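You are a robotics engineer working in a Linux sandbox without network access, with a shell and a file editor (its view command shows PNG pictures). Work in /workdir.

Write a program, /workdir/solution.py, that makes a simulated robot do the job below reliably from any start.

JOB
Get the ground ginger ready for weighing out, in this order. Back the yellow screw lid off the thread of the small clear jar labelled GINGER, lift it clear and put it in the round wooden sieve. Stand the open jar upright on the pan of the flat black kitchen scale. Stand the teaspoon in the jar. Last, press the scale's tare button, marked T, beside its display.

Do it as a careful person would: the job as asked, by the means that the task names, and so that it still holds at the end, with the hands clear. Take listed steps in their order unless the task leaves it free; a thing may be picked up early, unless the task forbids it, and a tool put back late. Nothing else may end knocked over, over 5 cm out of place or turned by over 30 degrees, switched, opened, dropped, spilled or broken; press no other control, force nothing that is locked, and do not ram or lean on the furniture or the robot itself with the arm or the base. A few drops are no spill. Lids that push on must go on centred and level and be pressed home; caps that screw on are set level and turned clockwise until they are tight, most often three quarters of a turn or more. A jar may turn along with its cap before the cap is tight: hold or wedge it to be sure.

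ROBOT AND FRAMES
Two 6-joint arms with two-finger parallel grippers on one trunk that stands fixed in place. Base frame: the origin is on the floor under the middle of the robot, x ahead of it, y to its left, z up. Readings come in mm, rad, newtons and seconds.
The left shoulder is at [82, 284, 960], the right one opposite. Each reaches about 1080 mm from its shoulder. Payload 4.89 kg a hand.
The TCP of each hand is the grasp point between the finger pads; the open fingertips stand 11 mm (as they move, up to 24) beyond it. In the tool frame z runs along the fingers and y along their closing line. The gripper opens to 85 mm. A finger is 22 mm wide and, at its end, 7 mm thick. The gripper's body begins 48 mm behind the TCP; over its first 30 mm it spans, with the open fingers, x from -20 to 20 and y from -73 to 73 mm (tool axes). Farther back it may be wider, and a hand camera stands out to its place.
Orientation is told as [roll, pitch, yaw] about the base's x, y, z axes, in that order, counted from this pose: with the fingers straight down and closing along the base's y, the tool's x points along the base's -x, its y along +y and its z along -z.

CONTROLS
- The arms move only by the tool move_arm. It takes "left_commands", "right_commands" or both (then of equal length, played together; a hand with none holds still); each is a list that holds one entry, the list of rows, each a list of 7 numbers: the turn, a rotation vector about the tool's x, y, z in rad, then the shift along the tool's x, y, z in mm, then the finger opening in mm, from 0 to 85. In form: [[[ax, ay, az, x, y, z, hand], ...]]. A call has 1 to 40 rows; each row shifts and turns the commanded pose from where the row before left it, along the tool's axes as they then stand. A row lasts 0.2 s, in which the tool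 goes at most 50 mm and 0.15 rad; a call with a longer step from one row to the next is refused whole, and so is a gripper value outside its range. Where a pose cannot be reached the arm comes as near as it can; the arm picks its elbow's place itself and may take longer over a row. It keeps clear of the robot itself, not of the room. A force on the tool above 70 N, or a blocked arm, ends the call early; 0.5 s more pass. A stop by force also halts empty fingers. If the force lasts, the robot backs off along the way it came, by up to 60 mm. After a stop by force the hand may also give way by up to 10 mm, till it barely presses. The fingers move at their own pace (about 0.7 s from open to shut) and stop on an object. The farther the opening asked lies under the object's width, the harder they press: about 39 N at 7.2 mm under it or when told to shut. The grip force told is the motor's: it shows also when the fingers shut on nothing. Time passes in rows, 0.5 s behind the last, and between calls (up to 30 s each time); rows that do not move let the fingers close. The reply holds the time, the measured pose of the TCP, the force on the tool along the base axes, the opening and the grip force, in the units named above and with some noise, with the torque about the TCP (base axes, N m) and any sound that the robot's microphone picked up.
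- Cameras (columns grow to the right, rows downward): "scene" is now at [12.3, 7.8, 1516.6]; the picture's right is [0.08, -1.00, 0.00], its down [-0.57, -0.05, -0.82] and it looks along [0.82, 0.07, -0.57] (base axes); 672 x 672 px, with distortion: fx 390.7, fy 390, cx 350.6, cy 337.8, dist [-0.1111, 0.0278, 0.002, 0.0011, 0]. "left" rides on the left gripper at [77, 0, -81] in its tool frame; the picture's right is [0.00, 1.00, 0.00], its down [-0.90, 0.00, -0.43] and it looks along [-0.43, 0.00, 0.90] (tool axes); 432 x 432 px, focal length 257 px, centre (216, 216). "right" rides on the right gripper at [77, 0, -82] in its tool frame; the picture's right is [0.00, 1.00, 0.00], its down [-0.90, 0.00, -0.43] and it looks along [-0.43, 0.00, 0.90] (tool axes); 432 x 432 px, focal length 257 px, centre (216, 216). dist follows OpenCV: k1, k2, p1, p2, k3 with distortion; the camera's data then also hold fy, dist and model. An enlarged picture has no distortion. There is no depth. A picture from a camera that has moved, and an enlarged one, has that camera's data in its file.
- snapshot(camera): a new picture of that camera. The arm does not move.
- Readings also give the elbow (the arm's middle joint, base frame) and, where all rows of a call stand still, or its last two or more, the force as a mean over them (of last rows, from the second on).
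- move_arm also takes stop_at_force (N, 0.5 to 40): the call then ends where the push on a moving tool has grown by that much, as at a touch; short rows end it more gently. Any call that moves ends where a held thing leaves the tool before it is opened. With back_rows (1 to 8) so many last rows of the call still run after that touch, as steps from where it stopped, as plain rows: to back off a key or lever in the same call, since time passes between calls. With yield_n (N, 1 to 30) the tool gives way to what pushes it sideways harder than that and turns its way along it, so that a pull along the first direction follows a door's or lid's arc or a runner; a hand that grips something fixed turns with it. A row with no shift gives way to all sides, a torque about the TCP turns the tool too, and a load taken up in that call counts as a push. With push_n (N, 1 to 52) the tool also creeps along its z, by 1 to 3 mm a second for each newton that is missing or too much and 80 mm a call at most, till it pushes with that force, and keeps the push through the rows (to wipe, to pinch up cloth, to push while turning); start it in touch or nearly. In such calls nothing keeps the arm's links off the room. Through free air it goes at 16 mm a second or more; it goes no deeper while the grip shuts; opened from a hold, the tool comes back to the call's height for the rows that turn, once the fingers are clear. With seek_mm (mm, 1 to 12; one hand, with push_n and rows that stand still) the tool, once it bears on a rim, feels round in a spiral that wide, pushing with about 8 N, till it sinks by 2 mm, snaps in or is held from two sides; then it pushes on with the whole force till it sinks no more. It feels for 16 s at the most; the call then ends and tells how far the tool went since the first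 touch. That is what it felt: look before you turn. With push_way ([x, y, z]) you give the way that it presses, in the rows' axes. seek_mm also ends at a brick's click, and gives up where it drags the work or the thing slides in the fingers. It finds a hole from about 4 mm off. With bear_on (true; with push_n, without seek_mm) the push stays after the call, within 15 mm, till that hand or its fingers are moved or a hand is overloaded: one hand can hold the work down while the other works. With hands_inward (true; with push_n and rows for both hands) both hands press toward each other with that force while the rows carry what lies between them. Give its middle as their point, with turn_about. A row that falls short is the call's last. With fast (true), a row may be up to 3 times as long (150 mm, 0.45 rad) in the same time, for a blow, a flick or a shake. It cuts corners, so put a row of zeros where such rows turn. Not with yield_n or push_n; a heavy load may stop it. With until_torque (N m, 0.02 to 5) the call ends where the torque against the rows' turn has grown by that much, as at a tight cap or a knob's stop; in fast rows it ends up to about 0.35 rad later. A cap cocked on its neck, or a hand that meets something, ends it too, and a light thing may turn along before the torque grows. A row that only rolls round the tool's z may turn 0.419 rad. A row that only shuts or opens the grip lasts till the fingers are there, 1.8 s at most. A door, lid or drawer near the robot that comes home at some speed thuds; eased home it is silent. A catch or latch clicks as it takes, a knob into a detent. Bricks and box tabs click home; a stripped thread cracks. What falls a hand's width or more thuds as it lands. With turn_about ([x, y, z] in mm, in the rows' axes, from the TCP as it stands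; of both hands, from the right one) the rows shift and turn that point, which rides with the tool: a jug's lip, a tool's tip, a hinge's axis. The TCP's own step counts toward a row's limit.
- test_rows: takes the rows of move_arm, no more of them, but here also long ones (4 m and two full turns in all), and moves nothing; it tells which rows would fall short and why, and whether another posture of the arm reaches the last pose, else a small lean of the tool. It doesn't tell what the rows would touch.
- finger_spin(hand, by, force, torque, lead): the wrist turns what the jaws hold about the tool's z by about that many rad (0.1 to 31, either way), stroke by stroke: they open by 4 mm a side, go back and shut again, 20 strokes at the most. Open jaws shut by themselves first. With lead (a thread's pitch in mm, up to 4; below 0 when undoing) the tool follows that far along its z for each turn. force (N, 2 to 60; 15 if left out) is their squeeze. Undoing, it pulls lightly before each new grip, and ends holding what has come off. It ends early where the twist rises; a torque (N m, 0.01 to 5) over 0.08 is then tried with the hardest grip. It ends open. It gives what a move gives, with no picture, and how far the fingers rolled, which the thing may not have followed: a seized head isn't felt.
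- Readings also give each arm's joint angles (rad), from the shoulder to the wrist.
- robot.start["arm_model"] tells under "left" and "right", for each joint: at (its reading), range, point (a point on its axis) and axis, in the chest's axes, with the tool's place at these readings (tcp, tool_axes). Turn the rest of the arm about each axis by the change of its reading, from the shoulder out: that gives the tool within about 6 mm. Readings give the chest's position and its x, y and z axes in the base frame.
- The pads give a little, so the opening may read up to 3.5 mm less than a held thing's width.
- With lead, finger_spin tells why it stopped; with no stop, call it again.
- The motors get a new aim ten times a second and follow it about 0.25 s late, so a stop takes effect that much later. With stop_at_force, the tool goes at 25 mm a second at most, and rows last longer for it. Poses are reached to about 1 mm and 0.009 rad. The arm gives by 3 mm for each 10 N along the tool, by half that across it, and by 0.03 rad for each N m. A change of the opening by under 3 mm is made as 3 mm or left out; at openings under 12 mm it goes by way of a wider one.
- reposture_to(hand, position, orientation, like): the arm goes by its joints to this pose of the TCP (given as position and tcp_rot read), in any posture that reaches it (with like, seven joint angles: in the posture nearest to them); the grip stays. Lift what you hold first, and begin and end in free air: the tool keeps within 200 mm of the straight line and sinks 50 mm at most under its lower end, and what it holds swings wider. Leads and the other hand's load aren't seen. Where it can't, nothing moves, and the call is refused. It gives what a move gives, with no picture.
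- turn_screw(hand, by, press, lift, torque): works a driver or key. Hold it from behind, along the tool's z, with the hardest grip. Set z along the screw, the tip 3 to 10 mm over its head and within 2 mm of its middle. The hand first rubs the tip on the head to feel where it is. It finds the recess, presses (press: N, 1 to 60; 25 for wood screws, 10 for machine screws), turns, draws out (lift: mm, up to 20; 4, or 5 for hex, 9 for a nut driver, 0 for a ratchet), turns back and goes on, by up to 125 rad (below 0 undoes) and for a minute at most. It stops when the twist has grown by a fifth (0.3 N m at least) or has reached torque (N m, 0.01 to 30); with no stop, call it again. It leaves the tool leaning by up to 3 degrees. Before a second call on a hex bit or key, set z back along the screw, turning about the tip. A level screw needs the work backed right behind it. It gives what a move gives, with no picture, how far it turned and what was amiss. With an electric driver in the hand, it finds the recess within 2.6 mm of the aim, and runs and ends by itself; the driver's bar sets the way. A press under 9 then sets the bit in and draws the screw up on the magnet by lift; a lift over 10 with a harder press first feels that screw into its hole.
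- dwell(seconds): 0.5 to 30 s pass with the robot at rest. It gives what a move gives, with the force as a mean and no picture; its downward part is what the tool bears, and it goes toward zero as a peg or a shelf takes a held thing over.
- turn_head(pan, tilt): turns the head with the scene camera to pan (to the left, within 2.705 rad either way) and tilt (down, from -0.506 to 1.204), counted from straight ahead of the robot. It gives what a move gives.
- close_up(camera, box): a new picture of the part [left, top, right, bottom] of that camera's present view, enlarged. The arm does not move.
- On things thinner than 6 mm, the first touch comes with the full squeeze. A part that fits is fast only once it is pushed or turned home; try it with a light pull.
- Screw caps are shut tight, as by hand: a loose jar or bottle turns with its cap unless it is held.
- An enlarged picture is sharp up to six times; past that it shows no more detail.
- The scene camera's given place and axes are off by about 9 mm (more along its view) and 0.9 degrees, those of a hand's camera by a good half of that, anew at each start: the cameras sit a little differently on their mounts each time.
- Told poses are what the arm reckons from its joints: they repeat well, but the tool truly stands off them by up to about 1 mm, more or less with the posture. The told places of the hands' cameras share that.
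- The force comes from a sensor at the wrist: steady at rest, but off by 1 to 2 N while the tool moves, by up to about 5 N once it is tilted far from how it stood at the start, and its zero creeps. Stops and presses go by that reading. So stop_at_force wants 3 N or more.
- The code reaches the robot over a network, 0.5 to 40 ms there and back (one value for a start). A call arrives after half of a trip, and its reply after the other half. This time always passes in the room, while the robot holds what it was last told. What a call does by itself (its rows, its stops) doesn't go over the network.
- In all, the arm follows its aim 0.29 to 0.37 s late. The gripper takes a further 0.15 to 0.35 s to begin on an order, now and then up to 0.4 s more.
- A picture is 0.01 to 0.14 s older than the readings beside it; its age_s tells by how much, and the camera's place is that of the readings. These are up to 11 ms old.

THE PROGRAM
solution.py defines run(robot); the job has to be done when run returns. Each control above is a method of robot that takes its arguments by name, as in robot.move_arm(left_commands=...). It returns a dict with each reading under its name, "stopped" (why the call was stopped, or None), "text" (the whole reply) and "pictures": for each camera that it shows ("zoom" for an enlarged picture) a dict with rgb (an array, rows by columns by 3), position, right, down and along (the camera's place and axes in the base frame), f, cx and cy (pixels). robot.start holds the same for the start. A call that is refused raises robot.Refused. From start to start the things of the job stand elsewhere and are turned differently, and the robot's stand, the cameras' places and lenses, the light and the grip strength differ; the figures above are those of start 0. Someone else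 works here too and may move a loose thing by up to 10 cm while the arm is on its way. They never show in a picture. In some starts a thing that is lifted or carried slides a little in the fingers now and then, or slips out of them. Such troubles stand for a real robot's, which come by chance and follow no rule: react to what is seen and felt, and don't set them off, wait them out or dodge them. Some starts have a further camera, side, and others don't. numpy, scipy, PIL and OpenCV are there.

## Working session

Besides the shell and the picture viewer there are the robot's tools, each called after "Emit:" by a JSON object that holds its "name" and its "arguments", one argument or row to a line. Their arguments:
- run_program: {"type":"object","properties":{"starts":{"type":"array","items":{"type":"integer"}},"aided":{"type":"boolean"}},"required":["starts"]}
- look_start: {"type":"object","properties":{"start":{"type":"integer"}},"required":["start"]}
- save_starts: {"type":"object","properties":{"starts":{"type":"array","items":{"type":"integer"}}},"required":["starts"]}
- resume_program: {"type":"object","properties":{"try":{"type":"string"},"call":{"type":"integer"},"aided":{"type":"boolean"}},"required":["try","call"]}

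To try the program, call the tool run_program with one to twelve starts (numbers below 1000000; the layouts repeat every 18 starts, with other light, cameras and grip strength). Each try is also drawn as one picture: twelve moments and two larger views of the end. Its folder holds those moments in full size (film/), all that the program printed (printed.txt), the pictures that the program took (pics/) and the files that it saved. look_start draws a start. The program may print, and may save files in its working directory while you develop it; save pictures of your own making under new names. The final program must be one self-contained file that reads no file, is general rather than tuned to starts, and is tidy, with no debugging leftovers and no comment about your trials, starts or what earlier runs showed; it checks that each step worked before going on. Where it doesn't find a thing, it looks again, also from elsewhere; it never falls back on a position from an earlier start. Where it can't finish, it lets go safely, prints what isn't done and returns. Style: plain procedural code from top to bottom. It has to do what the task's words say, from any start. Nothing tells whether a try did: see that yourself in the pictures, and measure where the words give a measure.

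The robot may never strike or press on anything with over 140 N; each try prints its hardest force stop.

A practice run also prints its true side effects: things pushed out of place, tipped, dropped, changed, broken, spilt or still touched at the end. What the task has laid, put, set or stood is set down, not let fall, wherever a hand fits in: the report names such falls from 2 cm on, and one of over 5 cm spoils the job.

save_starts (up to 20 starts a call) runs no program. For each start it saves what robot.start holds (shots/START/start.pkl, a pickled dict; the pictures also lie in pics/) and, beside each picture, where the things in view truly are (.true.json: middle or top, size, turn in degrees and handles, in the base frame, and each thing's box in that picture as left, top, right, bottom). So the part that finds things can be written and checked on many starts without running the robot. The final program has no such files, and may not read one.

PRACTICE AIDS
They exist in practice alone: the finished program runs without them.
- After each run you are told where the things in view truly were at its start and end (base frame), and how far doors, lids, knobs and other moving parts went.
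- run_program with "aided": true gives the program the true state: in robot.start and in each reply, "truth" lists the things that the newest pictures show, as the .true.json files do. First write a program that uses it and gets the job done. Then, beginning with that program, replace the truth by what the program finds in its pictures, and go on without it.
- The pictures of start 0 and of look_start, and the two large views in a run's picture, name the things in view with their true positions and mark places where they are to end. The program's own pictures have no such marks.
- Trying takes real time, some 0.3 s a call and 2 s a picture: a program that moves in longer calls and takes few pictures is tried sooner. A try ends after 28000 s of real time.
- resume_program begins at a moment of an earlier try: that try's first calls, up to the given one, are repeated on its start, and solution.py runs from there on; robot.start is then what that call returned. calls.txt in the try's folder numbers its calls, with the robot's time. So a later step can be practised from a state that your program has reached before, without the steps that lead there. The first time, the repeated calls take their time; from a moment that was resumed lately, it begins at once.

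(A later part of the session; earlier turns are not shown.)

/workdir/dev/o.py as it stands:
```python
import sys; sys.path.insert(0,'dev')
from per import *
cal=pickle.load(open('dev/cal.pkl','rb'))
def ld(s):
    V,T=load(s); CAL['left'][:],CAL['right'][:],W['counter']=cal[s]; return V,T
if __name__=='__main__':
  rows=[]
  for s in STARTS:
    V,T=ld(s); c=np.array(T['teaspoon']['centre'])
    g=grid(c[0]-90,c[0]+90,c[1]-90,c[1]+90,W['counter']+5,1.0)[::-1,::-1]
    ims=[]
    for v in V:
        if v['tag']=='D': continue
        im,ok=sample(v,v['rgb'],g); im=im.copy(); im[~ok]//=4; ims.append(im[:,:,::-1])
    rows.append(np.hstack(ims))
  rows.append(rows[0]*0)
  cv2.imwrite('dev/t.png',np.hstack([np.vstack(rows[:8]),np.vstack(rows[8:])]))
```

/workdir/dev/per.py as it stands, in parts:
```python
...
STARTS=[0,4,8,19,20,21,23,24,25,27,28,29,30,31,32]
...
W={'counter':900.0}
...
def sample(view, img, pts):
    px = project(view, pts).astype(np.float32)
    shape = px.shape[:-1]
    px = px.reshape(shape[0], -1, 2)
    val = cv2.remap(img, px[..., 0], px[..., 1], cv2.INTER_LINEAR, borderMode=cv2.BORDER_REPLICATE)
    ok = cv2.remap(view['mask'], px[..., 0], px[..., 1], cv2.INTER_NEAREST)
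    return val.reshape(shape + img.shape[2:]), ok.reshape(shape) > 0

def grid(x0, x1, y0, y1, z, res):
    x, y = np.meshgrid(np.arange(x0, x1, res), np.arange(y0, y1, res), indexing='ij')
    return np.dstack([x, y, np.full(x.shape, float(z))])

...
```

View /workdir/dev/t.png

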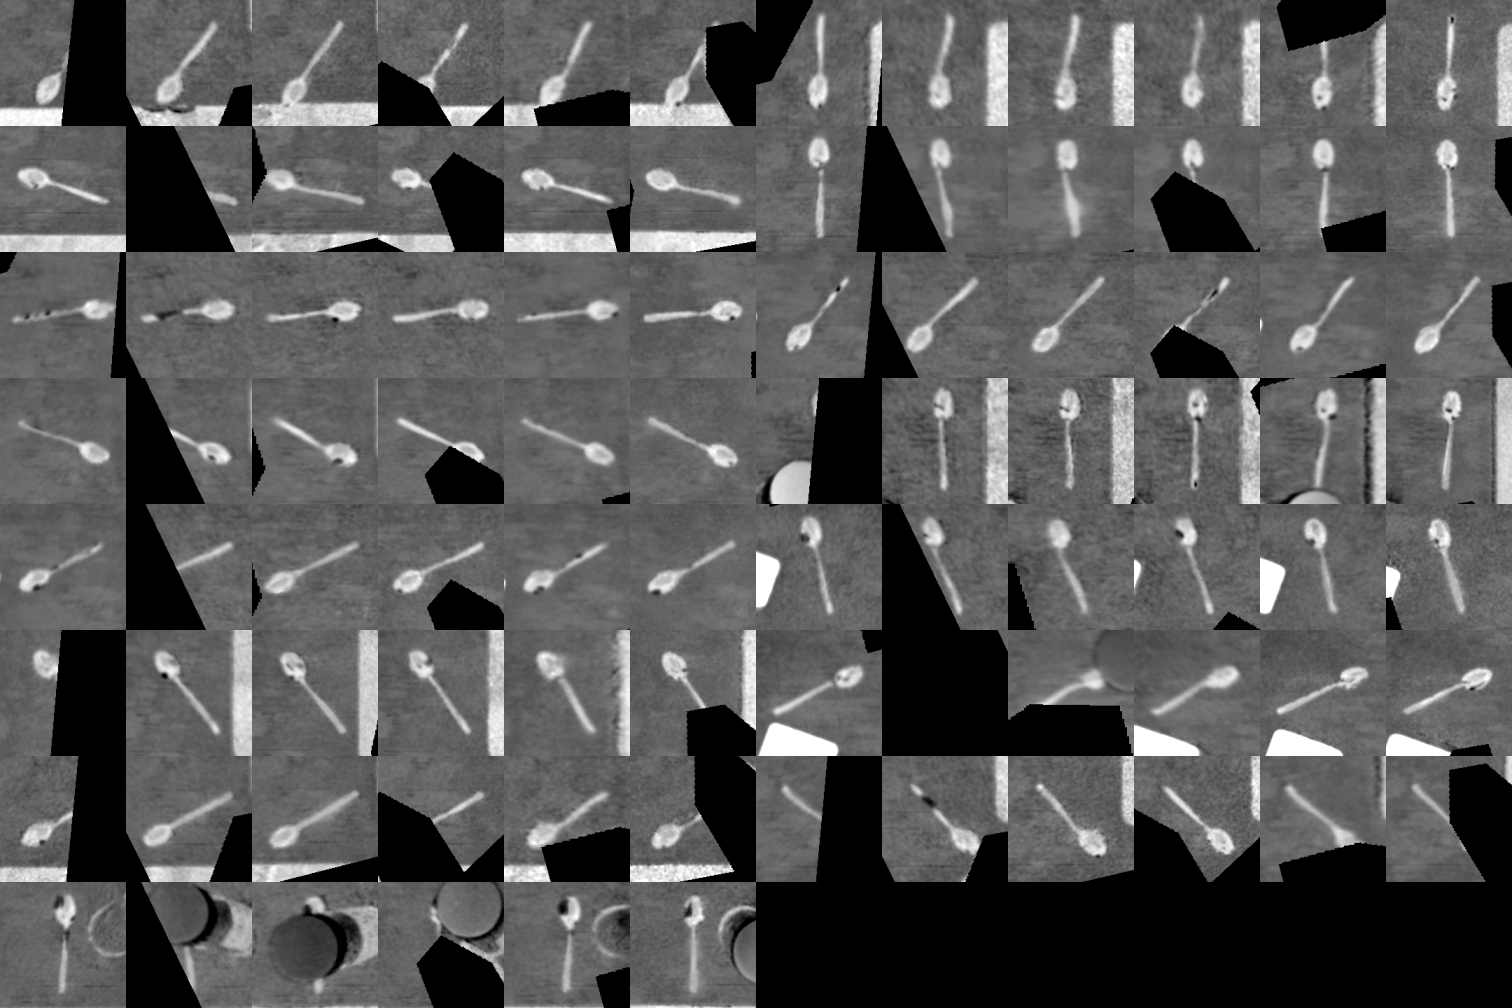

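```bash
cd /workdir; cat >> dev/o.py <<'E'
def tint(v):
    L=np.log(cv2.GaussianBlur(v['rgb'].astype(np.float32),(0,0),0.8)+5)
    f=np.dstack([L[...,1]-L[...,0], L[...,1]-L[...,2], L[...,1]])
    val,ok=sample(v,f,grid(600,1100,-300,600,W['counter'],6))
    val=val[ok]; ref=np.median(val,axis=0)
    for r in (.15,.1,.06,.06):
        ref=np.median(val[np.linalg.norm((val-ref)*[1,.5,.1],axis=1)<r],axis=0)
    return f-ref,ref
E
cat > dev/o3.py <<'E'
from o import *
np.set_printoptions(precision=2,suppress=True,linewidth=200)
a=np.linspace(0,6.28,60)
def ring(c,r,z): return np.c_[c[0]+r*np.cos(a),c[1]+r*np.sin(a),np.full(len(a),z)]
res={}
for s in STARTS:
    V,T=ld(s)
    for v in V:
        f,ref=tint(v)
        res.setdefault('ref',[]).append(ref)
        sv=T['drum sieve']['centre']; j=T['ginger jar']['centre']; p=T['kitchen scale pan']['top']
        for n,P in dict(lid=ring(j,20,1003),rim=ring(sv,86,962),wall=ring(sv,86,950),mesh=ring(sv,30,916),pan=ring(p,30,918),funnel=ring(T['funnel']['centre'],30,930),stamp=ring(T['rubber stamp']['centre'],5,968),
                 sponge=ring(T['sponge']['centre'],15,932),disp=ring([p[0]-100,p[1]],8,918),jar=ring(j,15,920)).items():
            val,ok=sample(v,f,P[None]);
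            if ok.mean()>.9: res.setdefault(n,[]).append(np.median(val[ok],axis=0))
for n,x in res.items():
    x=np.array(x); print(n,len(x),*np.percentile(x,[2,10,50,90,98],axis=0).T)
rows=[]
for s in (4,25,30,29):
    V,T=ld(s); ims=[]
    for v in V:
        if v['tag'] in 'AF': continue
        f,ref=tint(v)
        im=np.clip(128+np.dstack([-f[...,1]*400,f[...,0]*800,-f[...,0]*800]),0,255).astype(np.uint8); im[v['mask']==0]=0; ims.append(im)
    rows.append(np.hstack(ims))
cv2.imwrite('dev/t.png',cv2.resize(np.vstack(rows),None,fx=.75,fy=.75,interpolation=cv2.INTER_AREA))
E
python dev/o3.py
```

```text
ref 105 [-0.2  -0.15 -0.12 -0.08 -0.04] [0.13 0.15 0.19 0.22 0.23] [4.48 4.56 4.71 4.85 4.95]
stamp 74 [-0.08 -0.07 -0.06 -0.04  0.03] [0.05 0.07 0.11 0.15 0.17] [0.2  0.29 0.41 0.51 0.55]
sponge 54 [0.57 0.59 0.7  0.72 0.72] [0.08 0.1  0.17 0.18 0.19] [-0.12 -0.05  0.11  0.21  0.24]
mesh 73 [-0.04 -0.03  0.06  0.13  0.15] [-0.1  -0.05  0.02  0.09  0.13] [-0.27 -0.22 -0.15 -0.05  0.02]
pan 58 [0.12 0.13 0.14 0.16 0.17] [-0.28 -0.26 -0.23 -0.19 -0.19] [-0.98 -0.91 -0.8  -0.73 -0.68]
funnel 54 [-0.41 -0.4  -0.38 -0.31 -0.27] [0.28 0.3  0.36 0.39 0.4 ] [0.06 0.08 0.14 0.25 0.31]
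disp 52 [0.19 0.2  0.22 0.23 0.24] [-0.17 -0.16 -0.15 -0.12 -0.12] [0.13 0.18 0.37 0.47 0.56]
jar 85 [-0.12 -0.12 -0.02  0.08  0.09] [-0.11 -0.05  0.25  1.08  1.28] [-0.06  0.01  0.26  0.51  0.63]
lid 64 [-0.13 -0.12 -0.08 -0.01  0.09] [0.54 0.8  1.11 1.32 1.48] [0.28 0.41 0.57 0.67 0.69]
rim 48 [-0.07 -0.06 -0.04 -0.03 -0.02] [0.11 0.11 0.13 0.17 0.18] [0.12 0.15 0.23 0.32 0.36]
wall 48 [-0.11 -0.1  -0.09 -0.08 -0.07] [0.2  0.2  0.23 0.25 0.28] [-0.1   0.    0.11  0.21  0.26]
```

View /workdir/dev/t.png

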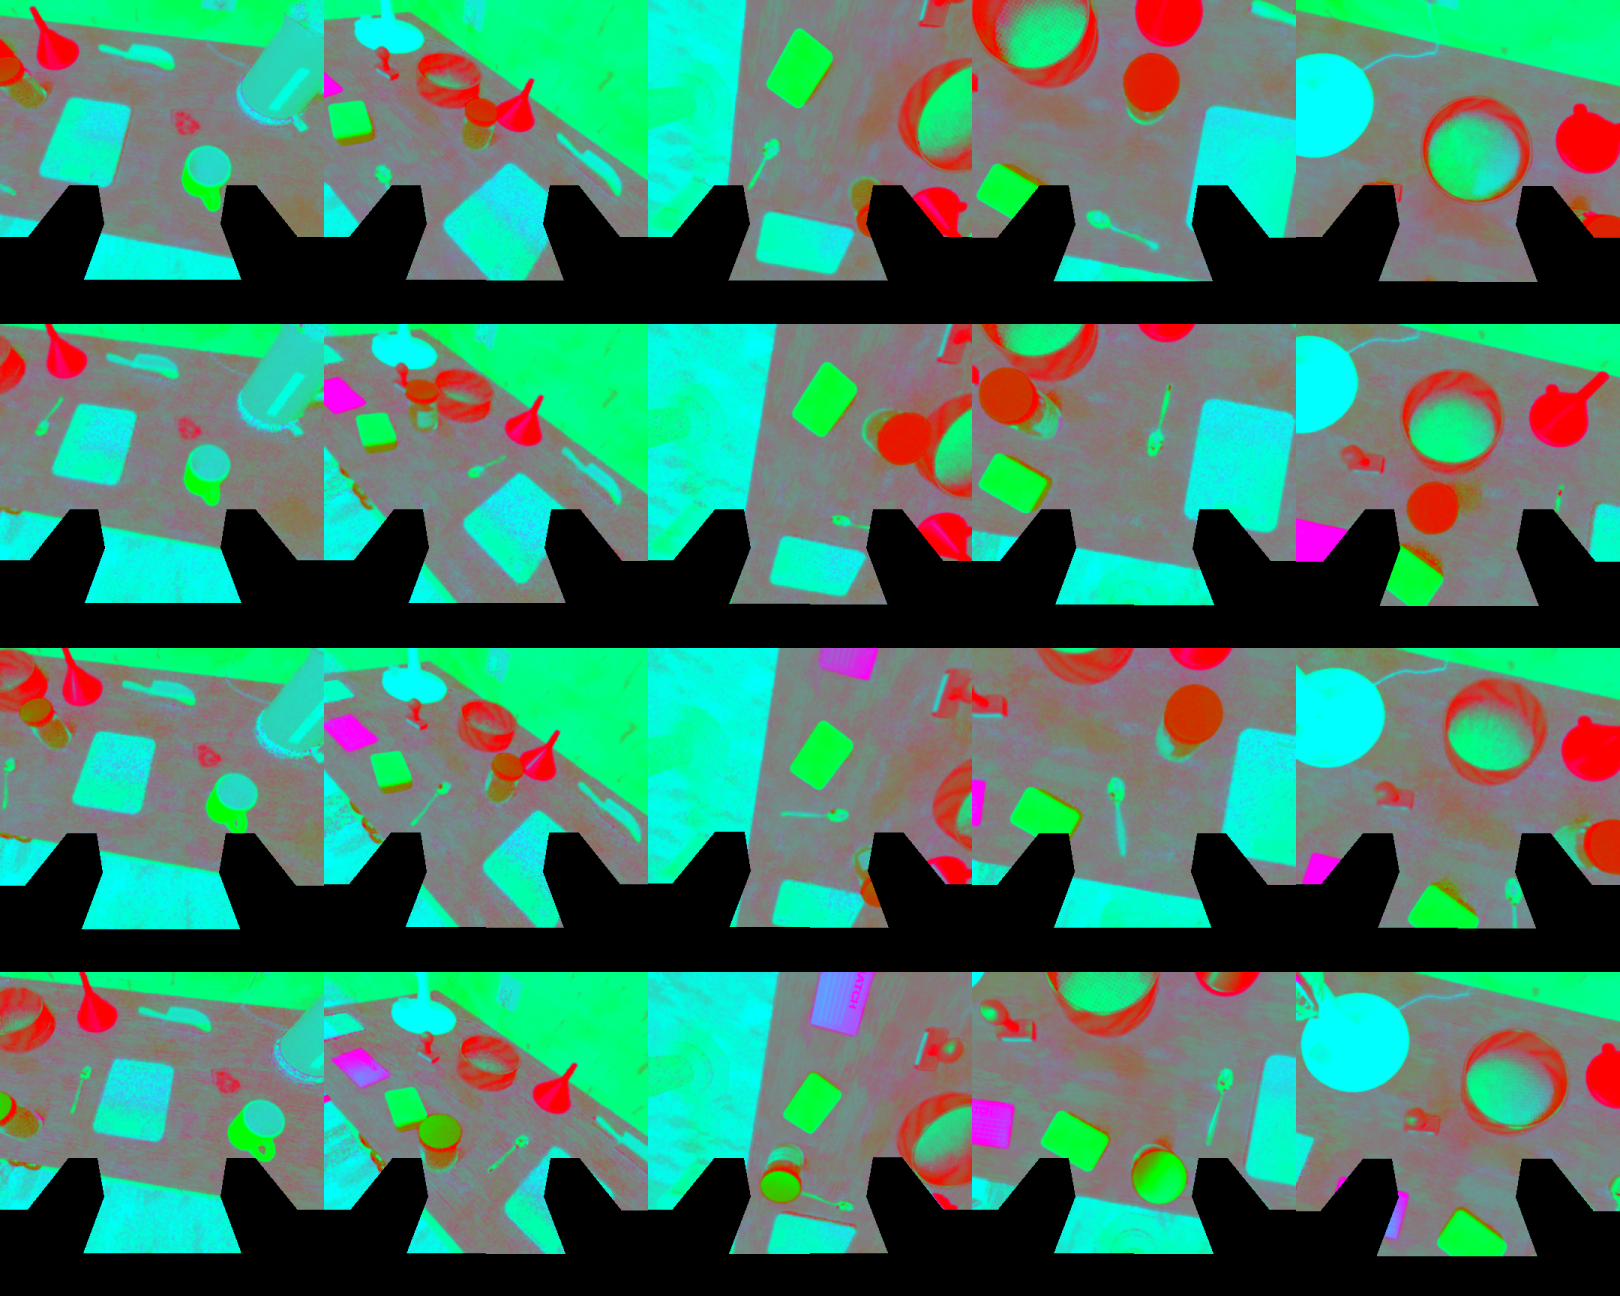

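```bash
mkdir -p /workdir/src; cd /workdir; cat > src/a_head.py <<'E'
"""Open the ginger jar, lay its lid in the sieve, stand the jar on the scale, stand the teaspoon in it, and tare.

The right hand holds and carries the jar and presses the button; the left hand handles the lid and the spoon.
Everything is found with the two hand cameras. Lengths are in mm, angles in degrees unless they are joint angles.
"""
import cv2
import numpy as np
from scipy import ndimage
from scipy.optimize import least_squares, minimize
from scipy.spatial.transform import Rotation

# Sizes of the things; heights count from what they stand on.
JAR_RADIUS, JAR_HEIGHT, GINGER_DEPTH = 35.5, 100, 40
LID_RADIUS, LID_HEIGHT, LID_TOP = 34.7, 14, 103
SIEVE_RADIUS, SIEVE_HEIGHT, SIEVE_FLOOR = 88, 62, 16
SCALE_HALF, SCALE_HEIGHT = (110, 85), 18
PAN, DISPLAY, BUTTON = (18, 0), (-86, 0), (-86, -55)  # on the scale: towards its back, to its left
SPOON_LENGTH, SPOON_GRIP = 140, 38  # it is pinched this far from its middle, on the handle
FAN_FOOT, FAN_REACH = 100, 145

AREA = (500, 1220, -450, 800)  # the part of the room that is searched: x from, to, y from, to
UP = np.array([0.0, 0.0, 1.0])
DOWN = np.diag([-1.0, 1.0, -1.0])

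now = {}  # the latest readings
world = {}  # what has been found so far
camera_fix = {}  # each hand camera's shift and turn on its mount


class Failed(Exception):
    """A step cannot be finished."""


def at(xy, height):
    """The point at this height above the counter."""
    return np.array([xy[0], xy[1], world['counter'] + height])


def way(heading):
    return np.array([np.cos(np.radians(heading)), np.sin(np.radians(heading)), 0.0])


def bearing(step):
    return np.degrees(np.arctan2(step[1], step[0]))


def apart(a, b):
    return np.hypot(a[0] - b[0], a[1] - b[1])


def placed(thing, local):
    """Points given along and across a thing (x, y, heading), in the base frame's x and y."""
    return thing[:2] + np.asarray(local, float) @ np.array([way(thing[2])[:2], way(thing[2] + 90)[:2]])


def lifted(xy, height):
    """Many points at these heights above the counter."""
    z = np.broadcast_to(world['counter'] + np.asarray(height, float), xy.shape[:-1])
    return np.concatenate([xy, z[..., None]], axis=-1)


def lattice(xs, ys):
    return np.stack(np.meshgrid(xs, ys, indexing='ij'), axis=-1).astype(float)


def cells(step):
    return lattice(np.arange(AREA[0], AREA[1], step), np.arange(AREA[2], AREA[3], step))


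def circle(count):
    angles = np.arange(count) * 2 * np.pi / count
    return np.column_stack([np.cos(angles), np.sin(angles)])


def ramp(value, low, high):
    return np.clip((value - low) / (high - low), 0, 1).astype(np.float32)


def fingertip(width):
    """How far the fingertips stand beyond the TCP."""
    return np.interp(width, [30, 70, 85], [23.5, 15, 11])


E
cat > src/b_view.py <<'E'
# ---------------------------------------------------------------- pictures

def corrected(view, fix):
    return view['place'] + view['axes'] @ fix[:3], view['axes'] @ cv2.Rodrigues(fix[3:])[0]


def project(view, points):
    place, axes = corrected(view, camera_fix[view['hand']])
    seen = (points - place) @ axes
    return seen[..., :2] / np.maximum(seen[..., 2:], 1e-3) * view['f'] + view['centre']


def on_plane(view, pixels, z, fix):
    place, axes = corrected(view, fix)
    rays = np.column_stack([(pixels - view['centre']) / view['f'], np.ones(len(pixels))]) @ axes.T
    return place + rays * (z - place[2]) / rays[:, 2:]


def sample(view, image, points):
    """The image's values at a two-dimensional array of points, and which of them are in sight."""
    pixels = np.clip(project(view, points), -9, 9999).astype(np.float32)
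    values = cv2.remap(image, pixels, None, cv2.INTER_LINEAR, borderMode=cv2.BORDER_REPLICATE)
    return values, cv2.remap(view['mask'], pixels, None, cv2.INTER_NEAREST) > 0


def mask_out(view, points):
    pixels = np.clip(project(view, points), -9999, 9999).astype(np.int32)
    cv2.fillConvexPoly(view['mask'], cv2.convexHull(pixels), 0)


def corners(xs, ys, zs):
    return np.array([[x, y, z] for x in xs for y in ys for z in zs], float)


def make_view(hand, picture, position, axes, width):
    """A picture with its camera, the hand's own fingers masked, and its colours counted from the counter's."""
    rgb = np.ascontiguousarray(picture['rgb'])
    view = dict(hand=hand, rgb=rgb, mask=np.ones(rgb.shape[:2], np.uint8), f=picture['f'],
                place=np.array(picture['position'], float), centre=np.array([picture['cx'], picture['cy']]) - 0.5,
                axes=np.column_stack([picture['right'], picture['down'], picture['along']]))
    tip, half = fingertip(width) + 3, width / 2
    mask_out(view, position + corners([-20, 20], [-60, 60], [-80, -51]) @ axes.T)
    for side in (-1, 1):
        pad = corners([-14, 14], [side * (half - 3), side * (half + 12)], [tip - 42, tip])
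        link = np.vstack([corners([-16, 16], [side * (half - 2), side * (half + 24)], [tip - 42]),
                          corners([-20, 20], [side * 15, side * 80], [-78])])
        mask_out(view, position + pad @ axes.T)
        mask_out(view, position + link @ axes.T)
    red, green, blue = cv2.split(np.log(cv2.GaussianBlur(rgb.astype(np.float32), (0, 0), 0.8) + 5))
    colours = np.dstack([green - red, green - blue, green])
    values, ok = sample(view, colours, lifted(cells(6)[16:100], 0))
    values = values[ok]
    wood = world.setdefault(hand + ' wood', np.median(values, axis=0))
    for radius in (0.12, 0.08, 0.06, 0.06):
        alike = np.linalg.norm((values - wood) * [1, 0.5, 0.1], axis=1) < radius
        if alike.sum() > 50:
            wood = np.median(values[alike], axis=0)
    green, warm, light = cv2.split(colours - wood)
    glare = ramp(rgb[..., :2].min(axis=2), 225, 245)
    view.update(
        yellow=np.maximum(ramp(warm, 0.25, 0.75), glare) * ramp(green, -0.3, -0.2) * ramp(green, 0.35, 0.2) * ramp(light, -0.3, 0),
        ginger=ramp(warm, 0.1, 0.3) * ramp(green, -0.25, -0.15) * ramp(green, 0.35, 0.2),
        beech=ramp(warm - green, 0.04, 0.22) * ramp(warm, 0.6, 0.4) * ramp(green, -0.25, -0.17),
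        black=ramp(green - warm, 0.05, 0.3), blue=ramp(green - warm, 0.5, 0.7) * ramp(green, 0.2, 0.3),
        steel=ramp(green, 0.01, 0.11), light=light,
        clutter=ramp(cv2.GaussianBlur(np.hypot(green, warm / 2), (0, 0), 1.0), 0.03, 0.07))
    return view


def match_grain(first, second, flats, points):
    """Pixel pairs that show the same bit of the counter's grain in two views."""
    patch, reach = 14, 12
    (grain_a, ok_a), (grain_b, ok_b) = flats
    pairs = []
    for r, c in np.argwhere((ok_a & ok_b)[::20, ::20]) * 20:
        wide = patch + reach
        fit = cv2.matchTemplate(grain_b[r - wide:r + wide + 1, c - wide:c + wide + 1],
                                grain_a[r - patch:r + patch + 1, c - patch:c + patch + 1], cv2.TM_CCOEFF_NORMED)
        i, j = np.unravel_index(fit.argmax(), fit.shape)
        if fit[i, j] > 0.7 and 0 < min(i, j) and max(i, j) < 2 * reach:
            di, dj = ((a - c) / (2 * (a + c - 2 * b) - 1e-9) for a, b, c in (fit[i - 1:i + 2, j], fit[i, j - 1:j + 2]))
            step = (i + di - reach) * (points[1, 0] - points[0, 0]) + (j + dj - reach) * (points[0, 1] - points[0, 0])
            pairs.append((points[r, c], points[r, c] + step))
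    pairs = np.reshape(pairs, (-1, 2, 3))
    return first, project(first, pairs[:, 0]), second, project(second, pairs[:, 1])


def calibrate(views):
    """Find how the cameras sit on the hands, and the counter's height, by making the views of its grain agree."""
    points = lifted(cells(1.5), 0)
    flats = []
    for view in views:
        grey, ok = sample(view, view['rgb'].mean(axis=2, dtype=np.float32), points)
        rays = points - view['place']
        ok &= np.linalg.norm(rays, axis=2) < -2 * rays[..., 2]
        ok = ndimage.minimum_filter(ok, 41)
        ok[:27] = ok[-27:] = ok[:, :27] = ok[:, -27:] = False
        flats.append((cv2.GaussianBlur(grey, (0, 0), 1.2) - cv2.GaussianBlur(grey, (0, 0), 5), ok))
    matches = [match_grain(views[i], views[j], (flats[i], flats[j]), points) for i in range(len(views)) for j in range(i)]
    if sum(len(match[1]) for match in matches) < 100:
        raise Failed('the counter is not seen well enough to set up the cameras')
    spread = np.array([3, 3, 5, 0.006, 0.006, 0.006])

    def gaps(x):
        fix, z = dict(left=x[:6] * spread, right=x[6:12] * spread), world['counter'] + x[12]
        return np.vstack([on_plane(a, pa, z, fix[a['hand']]) - on_plane(b, pb, z, fix[b['hand']])
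                          for a, pa, b, pb in matches])[:, :2]

    x = np.zeros(13)
    for tolerance in (10, 5, 2.5, 1.5, 1, 1):
        weight = 1 / (1 + (np.linalg.norm(gaps(x), axis=1, keepdims=True) / tolerance) ** 2)
        x = least_squares(lambda x: np.r_[(gaps(x) * weight).ravel() / 3, x[:12]], x, max_nfev=3).x
    camera_fix.update(left=x[:6] * spread, right=x[6:12] * spread)
    world['counter'] += x[12]


E
cat > src/c_find.py <<'E'
# ---------------------------------------------------------------- finding things

def climb(score, start, steps):
    """The best place near the start, and its score."""
    simplex = np.vstack([start, start + np.diag(steps)])
    best = minimize(lambda x: -score(x), start, method='Nelder-Mead',
                    options=dict(initial_simplex=simplex, xatol=0.1, fatol=1e-3))
    return best.x, -best.fun


def pooled(parts):
    """The mean of (values, in sight) pairs along their last axis; it counts less where little is in sight."""
    total = sum((values * ok).sum(axis=-1) for values, ok in parts)
    count = sum(ok.sum(axis=-1) for _, ok in parts)
    return total / np.maximum(count, 0.7 * parts[0][1].shape[-1])


def outline(views, colour, centres, radius, bottom, top, gap):
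    """How much more of a colour lies just inside than just outside the outlines of upright cylinders."""
    out = circle(48)
    parts = []
    for view in views:
        height = np.where((view['place'][:2] - centres) @ out.T > radius, bottom, top)
        inner, ok = sample(view, view[colour], lifted(centres[:, None] + (radius - gap) * out, height))
        outer, also = sample(view, view[colour], lifted(centres[:, None] + (radius + gap) * out, height))
        parts.append((inner - outer, ok & also))
    return pooled(parts)


def filling(views, colour, centres, radius, height):
    """How much of a colour lies in level discs."""
    disc = np.vstack([circle(12) * radius, circle(6) * radius / 2])
    return pooled([sample(view, view[colour], lifted(centres[:, None] + disc, height)) for view in views])


def candidates(near, step):
    centres = cells(step).reshape(-1, 2)
    return centres if near is None else centres[np.hypot(*(centres - near[:2]).T) < 150]


def find_lid(views, near=None, tops=(LID_TOP,)):
    """The lid's middle and the height of its top, out of the heights given."""
    found = []
    for top in tops:
        centres = candidates(near, 8)
        rough = filling(views, 'yellow', centres, 26, top) + outline(views, 'yellow', centres, LID_RADIUS, top - LID_HEIGHT, top, 7)
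        xy, edge = climb(lambda c: sum(outline(views, 'yellow', c[None], LID_RADIUS, top - LID_HEIGHT, top, gap)[0]
                                       for gap in (1, 3)) / 2, centres[rough.argmax()], [3, 3])
        found.append((edge, filling(views, 'yellow', xy[None], 26, top)[0], np.r_[xy, top]))
    edge, fill, lid = max(found, key=lambda item: item[0])
    world['score'] = edge, fill
    return lid if edge > 0.35 and fill > 0.6 else None


def find_sieve(views, near=None):
    def score(centres, gap):
        return outline(views, 'beech', centres, SIEVE_RADIUS, 0, SIEVE_HEIGHT, gap)

    centres = candidates(near, 6)
    xy, edge = climb(lambda c: score(c[None], 3)[0], centres[score(centres, 5).argmax()], [3, 3])
    world['score'] = edge,
    return xy if edge > 0.2 else None


def find_fan(views):
    centres = candidates(None, 10)
    score = outline(views, 'blue', centres, FAN_FOOT, 0, 10, 12) + filling(views, 'blue', centres, 70, 15)
    world['score'] = score.max(),
    return centres[score.argmax()] if score.max() > 0.8 else None


def flat_map(views, colour, height, step):
    """The mean of a colour on a level grid over the counter, and where any view shows it."""
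    parts = [sample(view, view[colour], lifted(cells(step), height)) for view in views]
    count = sum(ok.astype(np.float32) for _, ok in parts)
    return sum(values * ok for values, ok in parts) / np.maximum(count, 1), count > 0


def find_shape(views, colour, inside, outside, height, near, turn):
    """Where a flat shape lies (x, y, heading): the colour is at its inside points and not at its outside points."""
    step = 3
    flat, seen = flat_map(views, colour, np.mean(height), step)
    flat[~seen] = 0.4
    allowed = True if near is None else np.linalg.norm(cells(step) - near[:2], axis=2) < 150
    size = int(np.linalg.norm(outside, axis=1).max() / step) + 2
    rough = []
    for heading in range(0, 360, turn):
        kernel = np.zeros((2 * size + 1,) * 2, np.float32)
        for points, sign in ((inside, 1), (outside, -1)):
            spots = np.rint(placed(np.array([0, 0, heading]), points) / step).astype(int) + size
            np.add.at(kernel, tuple(spots.T), sign / len(points))
        fit = cv2.filter2D(flat, -1, kernel) * allowed
        i, j = np.unravel_index(fit.argmax(), fit.shape)
        rough.append((fit[i, j], AREA[0] + i * step, AREA[2] + j * step, heading))

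    def score(thing):
        means = [pooled([sample(view, image(view), lifted(placed(thing, points), level)[None]) for view in views])[0]
                 for points, level, image in ((inside, height, lambda view: view[colour]),
                                              (outside, np.mean(height), lambda view: 1 - view[colour]))]
        return sum(means) - 1

    return max((climb(score, np.array(start[1:], float), [2, 2, 2]) for start in sorted(rough)[-3:]), key=lambda item: item[1])


def rectangle(half_x, half_y):
    """Points along a rectangle's sides, short of its corners."""
    along = np.linspace(-0.8, 0.8, 20)
    return np.vstack([lattice(along * half_x, [-half_y, half_y]).reshape(-1, 2),
                      lattice([-half_x, half_x], along * half_y).reshape(-1, 2)])


def find_scale(views, near=None):
    """The scale's middle and the heading from its display to its back."""
    inside, outside = (np.vstack([rectangle(SCALE_HALF[0] + s * gap, SCALE_HALF[1] + s * gap) for gap in (1, 3, 6, 10)]) for s in (-1, 1))
    scale, fit = find_shape(views, 'black', inside, outside, SCALE_HEIGHT - 6, near, 4)
    turned = scale + [0, 0, 180]
    front, back = (filling(views, 'light', placed(s, DISPLAY)[None], 11, SCALE_HEIGHT)[0] for s in (scale, turned))
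    world['score'] = fit, abs(front - back)
    if fit < 0.45 or abs(front - back) < 0.2:
        return None
    return scale if front > back else turned


def find_spoon(views, near=None):
    """The spoon's middle and the heading from its handle to its bowl."""
    handle = lattice(np.arange(-66, 26, 3), [-2, 2]).reshape(-1, 2)
    bowl = np.vstack([circle(24) * [17, 10], circle(12) * [8, 5]]) + [49, 0]
    outside = np.vstack([lattice(np.arange(-66, 22, 3), [-9, 9]).reshape(-1, 2), circle(36)[np.r_[-15:16]] * [26, 20] + [49, 0],
                         lattice([-75, -78], [-3, 0, 3]).reshape(-1, 2)])
    height = np.r_[np.interp(handle[:, 0], [-70, 0, 28], [3, 12, 8]), np.full(len(bowl), 7)]
    spoon, fit = find_shape(views, 'steel', np.vstack([handle, bowl]), outside, height, near, 4)
    world['score'] = fit,
    return spoon if fit > 0.4 else None


E
cat > dev/lib.py <<'E'
import glob,pickle,time,sys
_src=''.join(open(f).read() for f in sorted(glob.glob('/workdir/src/*.py')))
open('/tmp/sol.py','w').write(_src)
exec(compile(_src,'/tmp/sol.py','exec'))
STARTS=[0,4,8,19,20,21,23,24,25,27,28,29,30,31,32]
np.set_printoptions(precision=1,suppress=True,linewidth=200)
def load(s):
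    log=pickle.load(open(glob.glob(f'/workdir/runs/00[89]_start{s}/log.pkl')[0],'rb'))
    T={}
    for e in log:
        for t in e['truth']: T[t['name']]=t
    world.clear(); world['counter']=900.; camera_fix.update(left=np.zeros(6),right=np.zeros(6))
    V=[dict(make_view(e['hand'],e['pic'],*e['pose'],e['width']),tag=e['tag']) for e in log]
    calibrate(V)
    return V,T
def sc(): return '('+' '.join('%.2f'%x for x in world['score'])+')'
def wrap(a): return (a+180)%360-180
E
cat > dev/t1.py <<'E'
from lib import *
for s in STARTS:
    V,T=load(s); t=time.time(); o=[s,'%.1f'%world['counter']]
    r=find_lid(V); o+=['lid',None if r is None else r[:2]-T['ginger jar']['centre'][:2],sc()]
    r=find_sieve(V); o+=['sv',None if r is None else r[:2]-T['drum sieve']['centre'][:2],sc()]
    r=find_scale(V); o+=['sc',None if r is None else np.r_[r[:2]-T['kitchen scale']['centre'][:2],wrap(r[2])],sc()]
    r=find_spoon(V); o+=['sp',None if r is None else np.r_[r[:2]-T['teaspoon']['centre'][:2],wrap(r[2]-T['teaspoon']['yaw'])],sc()]
    r=find_fan(V); o+=['fan',None if r is None else r[:2]-T['kitchen scale pan']['top'][:2],sc()]
    print(*o,'%.1fs'%(time.time()-t))
E
python dev/t1.py
```

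```text
0 899.1 lid [ -90.1 -609.4] (0.48 1.00) sv [-1.1 -0. ] (0.64) sc [ 0.5 -1.7 -0.1] (0.78 0.73) sp [ 1.2 -1.9 -0.9] (0.73) fan [182. 700.] (1.70) 3.7s
4 901.8 lid None (0.27 1.00) sv [-0.1 -1.4] (0.53) sc [-0.2 -1.6  0. ] (0.78 0.78) sp [ 0.6 -1.3 -0.3] (0.85) fan [182. 700.] (1.81) 3.5s
8 899.5 lid [-155.  -701.1] (0.36 0.97) sv [-0.8  0.8] (0.64) sc [ 0.7 -0.3 -0.1] (0.80 0.71) sp [0.2 1.5 2.5] (0.76) fan [182. 710.] (1.69) 3.4s
19 900.3 lid None (0.22 1.00) sv [0.4 0.4] (0.59) sc [ 0.9 -0.3  0.1] (0.76 0.79) sp [0.9 0.7 1.1] (0.76) fan [182. 700.] (1.79) 3.5s
20 899.4 lid None (0.29 0.97) sv [0.3 1.3] (0.65) sc [ 0.9 -0.5 -0. ] (0.79 0.66) sp [ 0.1  0.9 -1.5] (0.77) fan [182. 710.] (1.80) 3.6s
21 899.6 lid [ -71. -624.] (0.46 0.98) sv [-1.9 -0.3] (0.72) sc [-1.  -1.1 -0.1] (0.78 0.71) sp [-0.7  0.  -0.2] (0.81) fan [182. 700.] (1.80) 3.4s
23 898.9 lid [-132.3 -506. ] (0.42 0.98) sv [ 0.3 -0. ] (0.52) sc [ 0.8 -1.9 -0.2] (0.77 0.65) sp [ 0.2 -1.2  0.1] (0.80) fan [182. 700.] (1.78) 3.6s
24 901.1 lid None (0.28 0.99) sv [-0.3 -2.8] (0.66) sc [-0.1 -2.9 -0.1] (0.77 0.74) sp [-98.3 411.6  93. ] (0.46) fan [182. 700.] (1.82) 3.7s
25 900.8 lid None (0.20 0.97) sv [-0.3  0.4] (0.56) sc [ 0.3 -0.8 -0.1] (0.79 0.74) sp [1.6 0.3 0.4] (0.70) fan [182. 700.] (1.78) 3.6s
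27 900.8 lid None (0.32 0.98) sv [0.2 0.4] (0.54) sc [ 0.  -0.5 -0.1] (0.77 0.78) sp [ 0.4  0.5 -0.7] (0.71) fan [182. 700.] (1.82) 3.6s
28 901.2 lid [-141.9 -497.1] (0.51 0.98) sv [0.7 1.8] (0.56) sc [ 1.3 -0.4 -0.2] (0.77 0.74) sp [ 0.3  0.8 -0.2] (0.75) fan [182. 710.] (1.78) 3.9s
29 900.6 lid [  65.9 -517.4] (0.43 1.00) sv [-1.   1.3] (0.60) sc [ 1.  -0.   0.3] (0.77 0.76) sp [ 2.4  0.7 -0.4] (0.72) fan [182. 700.] (1.76) 3.7s
30 899.9 lid [-124.2 -462.2] (0.37 1.00) sv [-1.5 -1.1] (0.64) sc [ 0.8 -0.8 -0. ] (0.80 0.70) sp [ 0.6 -0.1  0.3] (0.70) fan [182. 700.] (1.76) 4.0s
31 900.3 lid None (0.16 0.87) sv [-0.1  0.9] (0.67) sc [0.6 0.2 0.2] (0.72 0.77) sp [0.2 2.  2.6] (0.81) fan [182. 710.] (1.76) 3.6s
32 899.8 lid [ -65.8 -586.5] (0.52 0.97) sv [-1.8 -0.3] (0.74) sc [-0.1 -1.  -0.1] (0.79 0.74) sp [-0.9  0.1  1.1] (0.71) fan [182. 700.] (1.77) 3.6s
```

```bash
cd /workdir; cat > dev/t2.py <<'E'
from lib import *
ims=[];ys=[]
for s in STARTS:
    V,T=load(s); j=np.array(T['ginger jar']['centre'][:2])
    row=[];row2=[]
    for v in V:
        if v['tag'] not in 'GBC': continue
        g=lifted(lattice(np.arange(-60,60),np.arange(-60,60))[::-1,::-1]+j,103)
        im,ok=sample(v,v['rgb'],g); im[~ok]//=3; row.append(im[:,:,::-1])
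        y,ok=sample(v,v['yellow'],g); row.append(np.dstack([(y*255*ok).astype(np.uint8)]*3))
    ims.append(np.hstack(row))
ims.append(ims[0]*0)
cv2.imwrite('dev/t.png',np.hstack([np.vstack(ims[:8]),np.vstack(ims[8:])]))
E
python dev/t2.py
```

```text
(no output)
```

View /workdir/dev/t.png

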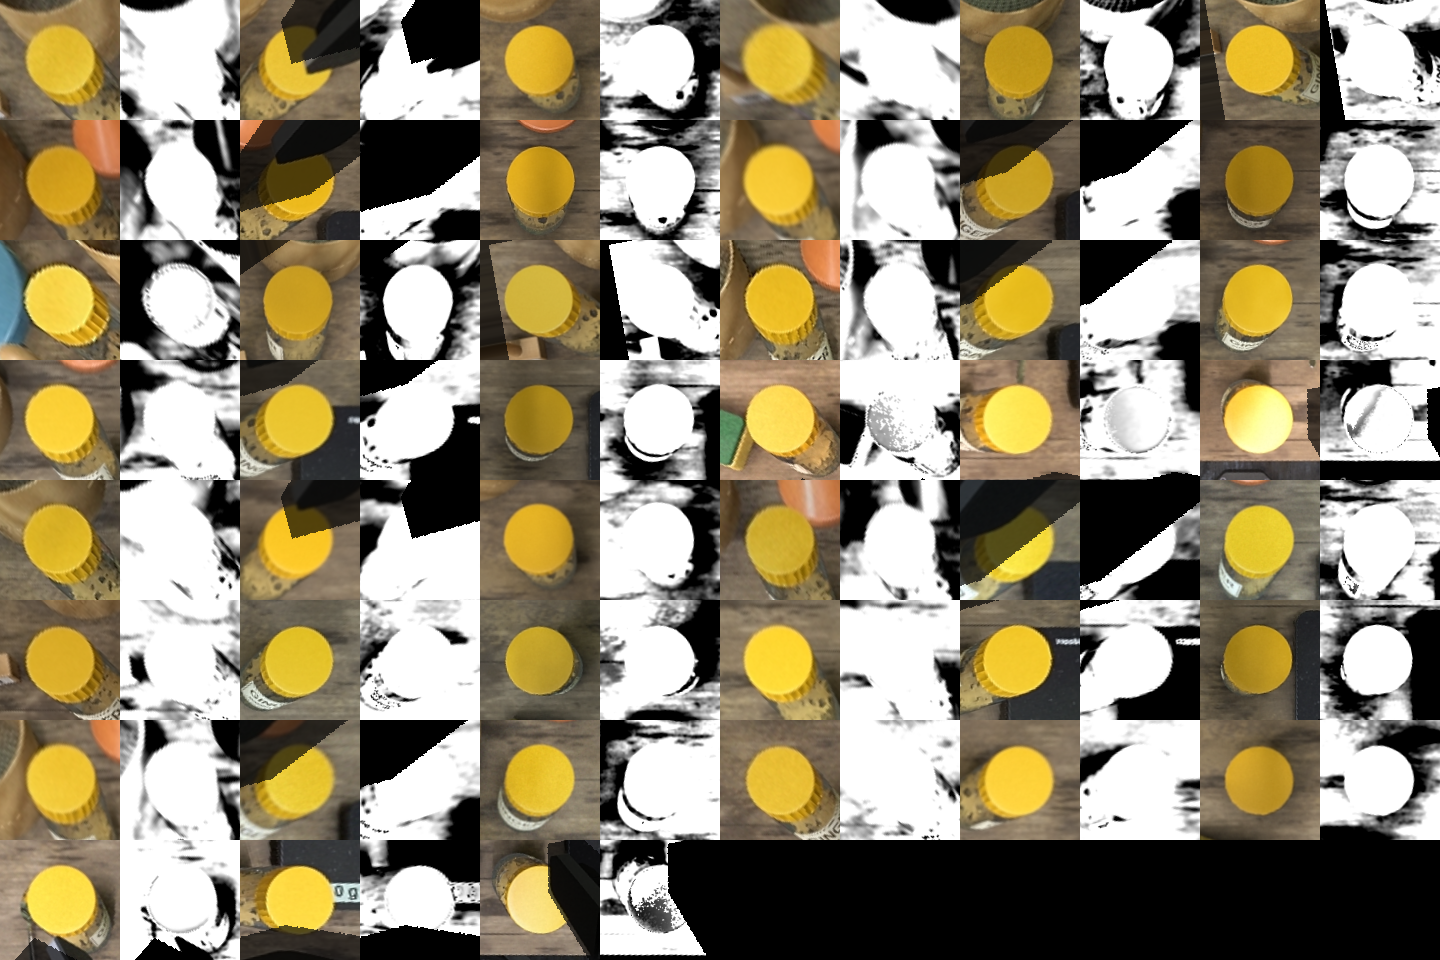

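```bash
cd /workdir; sed -i 's/glare = ramp(rgb\[..., :2\].min(axis=2), 225, 245)/glare = ramp(rgb[..., :2].min(axis=2), 225.0, 245.0)/' src/b_view.py; python dev/t2.py; python dev/t1.py | cut -c1-50
```

```text
0 899.1 lid [0.2 0.4] (0.61 0.97) sv [-1.1 -0. ] (
4 901.8 lid [-0.5 -0.7] (0.68 1.00) sv [-0.1 -1.4]
8 899.5 lid [0.1 1. ] (0.58 0.97) sv [-0.8  0.8] (
19 900.3 lid [0.5 0.5] (0.70 1.00) sv [0.4 0.4] (0
20 899.4 lid [1.  1.2] (0.68 1.00) sv [0.3 1.3] (0
21 899.6 lid [-0.9  0.2] (0.66 0.91) sv [-1.9 -0.3
23 898.9 lid [ 0.9 -0.4] (0.63 1.00) sv [ 0.3 -0. 
24 901.1 lid [-0.3 -1.7] (0.49 0.89) sv [-0.3 -2.8
25 900.8 lid [0.4 0.9] (0.63 1.00) sv [-0.3  0.4] 
27 900.8 lid [0.2 0.5] (0.67 1.00) sv [0.2 0.4] (0
28 901.2 lid [0.9 0.9] (0.71 1.00) sv [0.7 1.8] (0
29 900.6 lid [0.1 1.1] (0.54 0.85) sv [-1.   1.3] 
30 899.9 lid [ 0.2 -0.5] (0.65 1.00) sv [-1.5 -1.1
31 900.3 lid [0.1 1.3] (0.69 1.00) sv [-0.1  0.9] 
32 899.8 lid [-0.8 -0. ] (0.66 0.96) sv [-1.8 -0.3
```

View /workdir/dev/t.png

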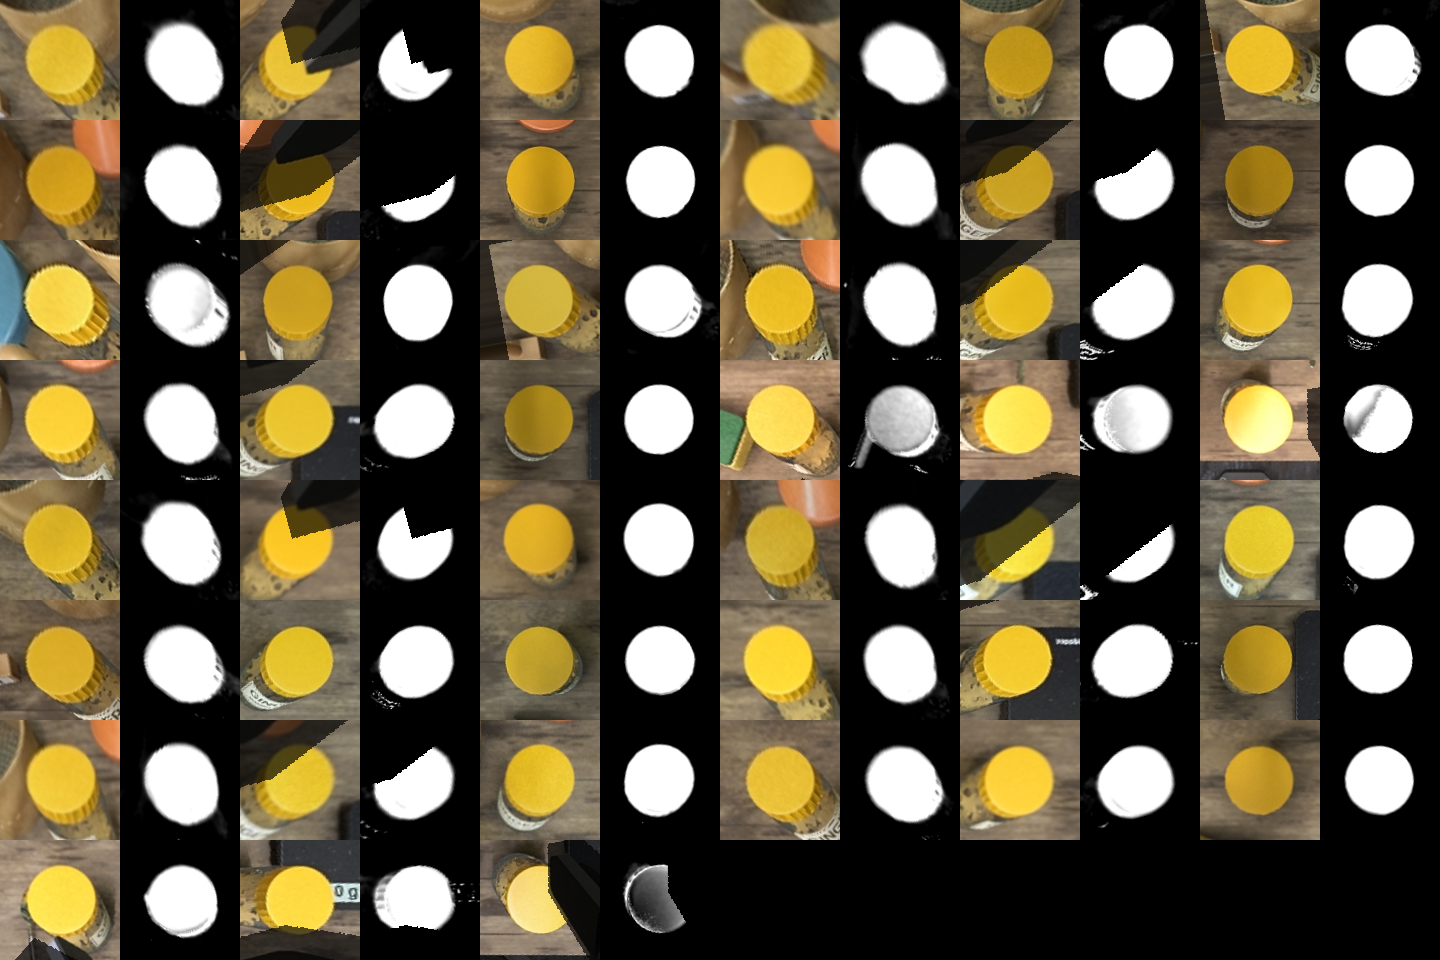

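```bash
cd /workdir; python - <<'E'
import re
f='src/b_view.py'; s=open(f).read()
s=s.replace("glare = ramp(rgb[..., :2].min(axis=2), 225.0, 245.0)","glare = ramp(rgb[..., 0], 230.0, 248.0) * ramp(rgb[..., 1], 180.0, 205.0) * ramp(warm, -0.3, -0.2)")
open(f,'w').write(s)
E
cat > dev/t3.py <<'E'
from lib import *
res={}
def vis(v,c,r,h):
    return sample(v,v['light'],lifted(np.array(c[:2])+circle(24)*r,h)[None])[1].mean()
for s in STARTS:
    V,T=load(s)
    for v in V:
        for n,fn,key,r,h in (('lid',find_lid,'ginger jar',35,103),('sieve',find_sieve,'drum sieve',88,62),('scale',find_scale,'kitchen scale',100,18),('spoon',find_spoon,'teaspoon',60,5)):
            c=np.array(T[key]['centre'][:2]); vi=vis(v,c,r,h)
            if n in('scale','spoon') and vi<.3 and s%4: continue
            x=fn([v],c+[20,-20])
            res.setdefault(n,[]).append((s,v['tag'],vi,None if x is None else apart(x,c),world['score'][0]))
for n,R in res.items():
    e=np.array([r[3] for r in R if r[3] is not None and r[2]>.8]); 
    print(n,'visible',sum(r[2]>.8 for r in R),'found',len(e),'err',np.percentile(e,[50,90,100]),'score',np.round(100*np.percentile([r[4] for r in R if r[2]>.8],[0,10,50])))
    print('  missed',[(r[0],r[1],round(r[4],2)) for r in R if r[2]>.8 and r[3] is None])
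    print('  wrong',[(r[0],r[1],round(float(r[2]),1),round(float(r[3])),round(float(r[4]),2)) for r in R if r[3] is not None and r[3]>5])
E
python dev/t3.py | sed 's/np.float64//g'
```

```text
lid visible 60 found 58 err [1.  2.3 4.6] score [25. 51. 69.]
  missed [(8, 'F', (0.25)), (19, 'F', (0.28))]
  wrong [(24, 'E', 0.7, 7, 0.38), (29, 'F', 0.8, 11, 0.41)]
sieve visible 50 found 50 err [1.8 3.3 5.7] score [34. 43. 62.]
  missed []
  wrong [(4, 'F', 1.0, 5, 0.41), (28, 'D', 1.0, 6, 0.7), (31, 'E', 0.0, 7, 0.22)]
scale visible 44 found 44 err [1.4 3.9 5.4] score [64. 73. 81.]
  missed []
  wrong [(24, 'B', 1.0, 5, 0.64)]
spoon visible 66 found 66 err [  1.2   2.7 158.5] score [41. 69. 81.]
  missed []
  wrong [(0, 'C', 0.7, 6, 0.7), (0, 'D', 0.0, 182, 0.47), (4, 'E', 0.4, 144, 0.46), (4, 'G', 0.8, 87, 0.53), (19, 'D', 0.3, 20, 0.46), (20, 'E', 0.6, 12, 0.63), (23, 'G', 0.6, 9, 0.72), (24, 'E', 0.6, 130, 0.44), (24, 'F', 1.0, 159, 0.41), (24, 'G', 0.8, 125, 0.54), (24, 'D', 0.3, 133, 0.5), (25, 'D', 0.7, 77, 0.46), (27, 'G', 0.6, 183, 0.44), (28, 'D', 0.2, 126, 0.58), (31, 'F', 0.6, 13, 0.73), (32, 'A', 0.5, 124, 0.45)]
```

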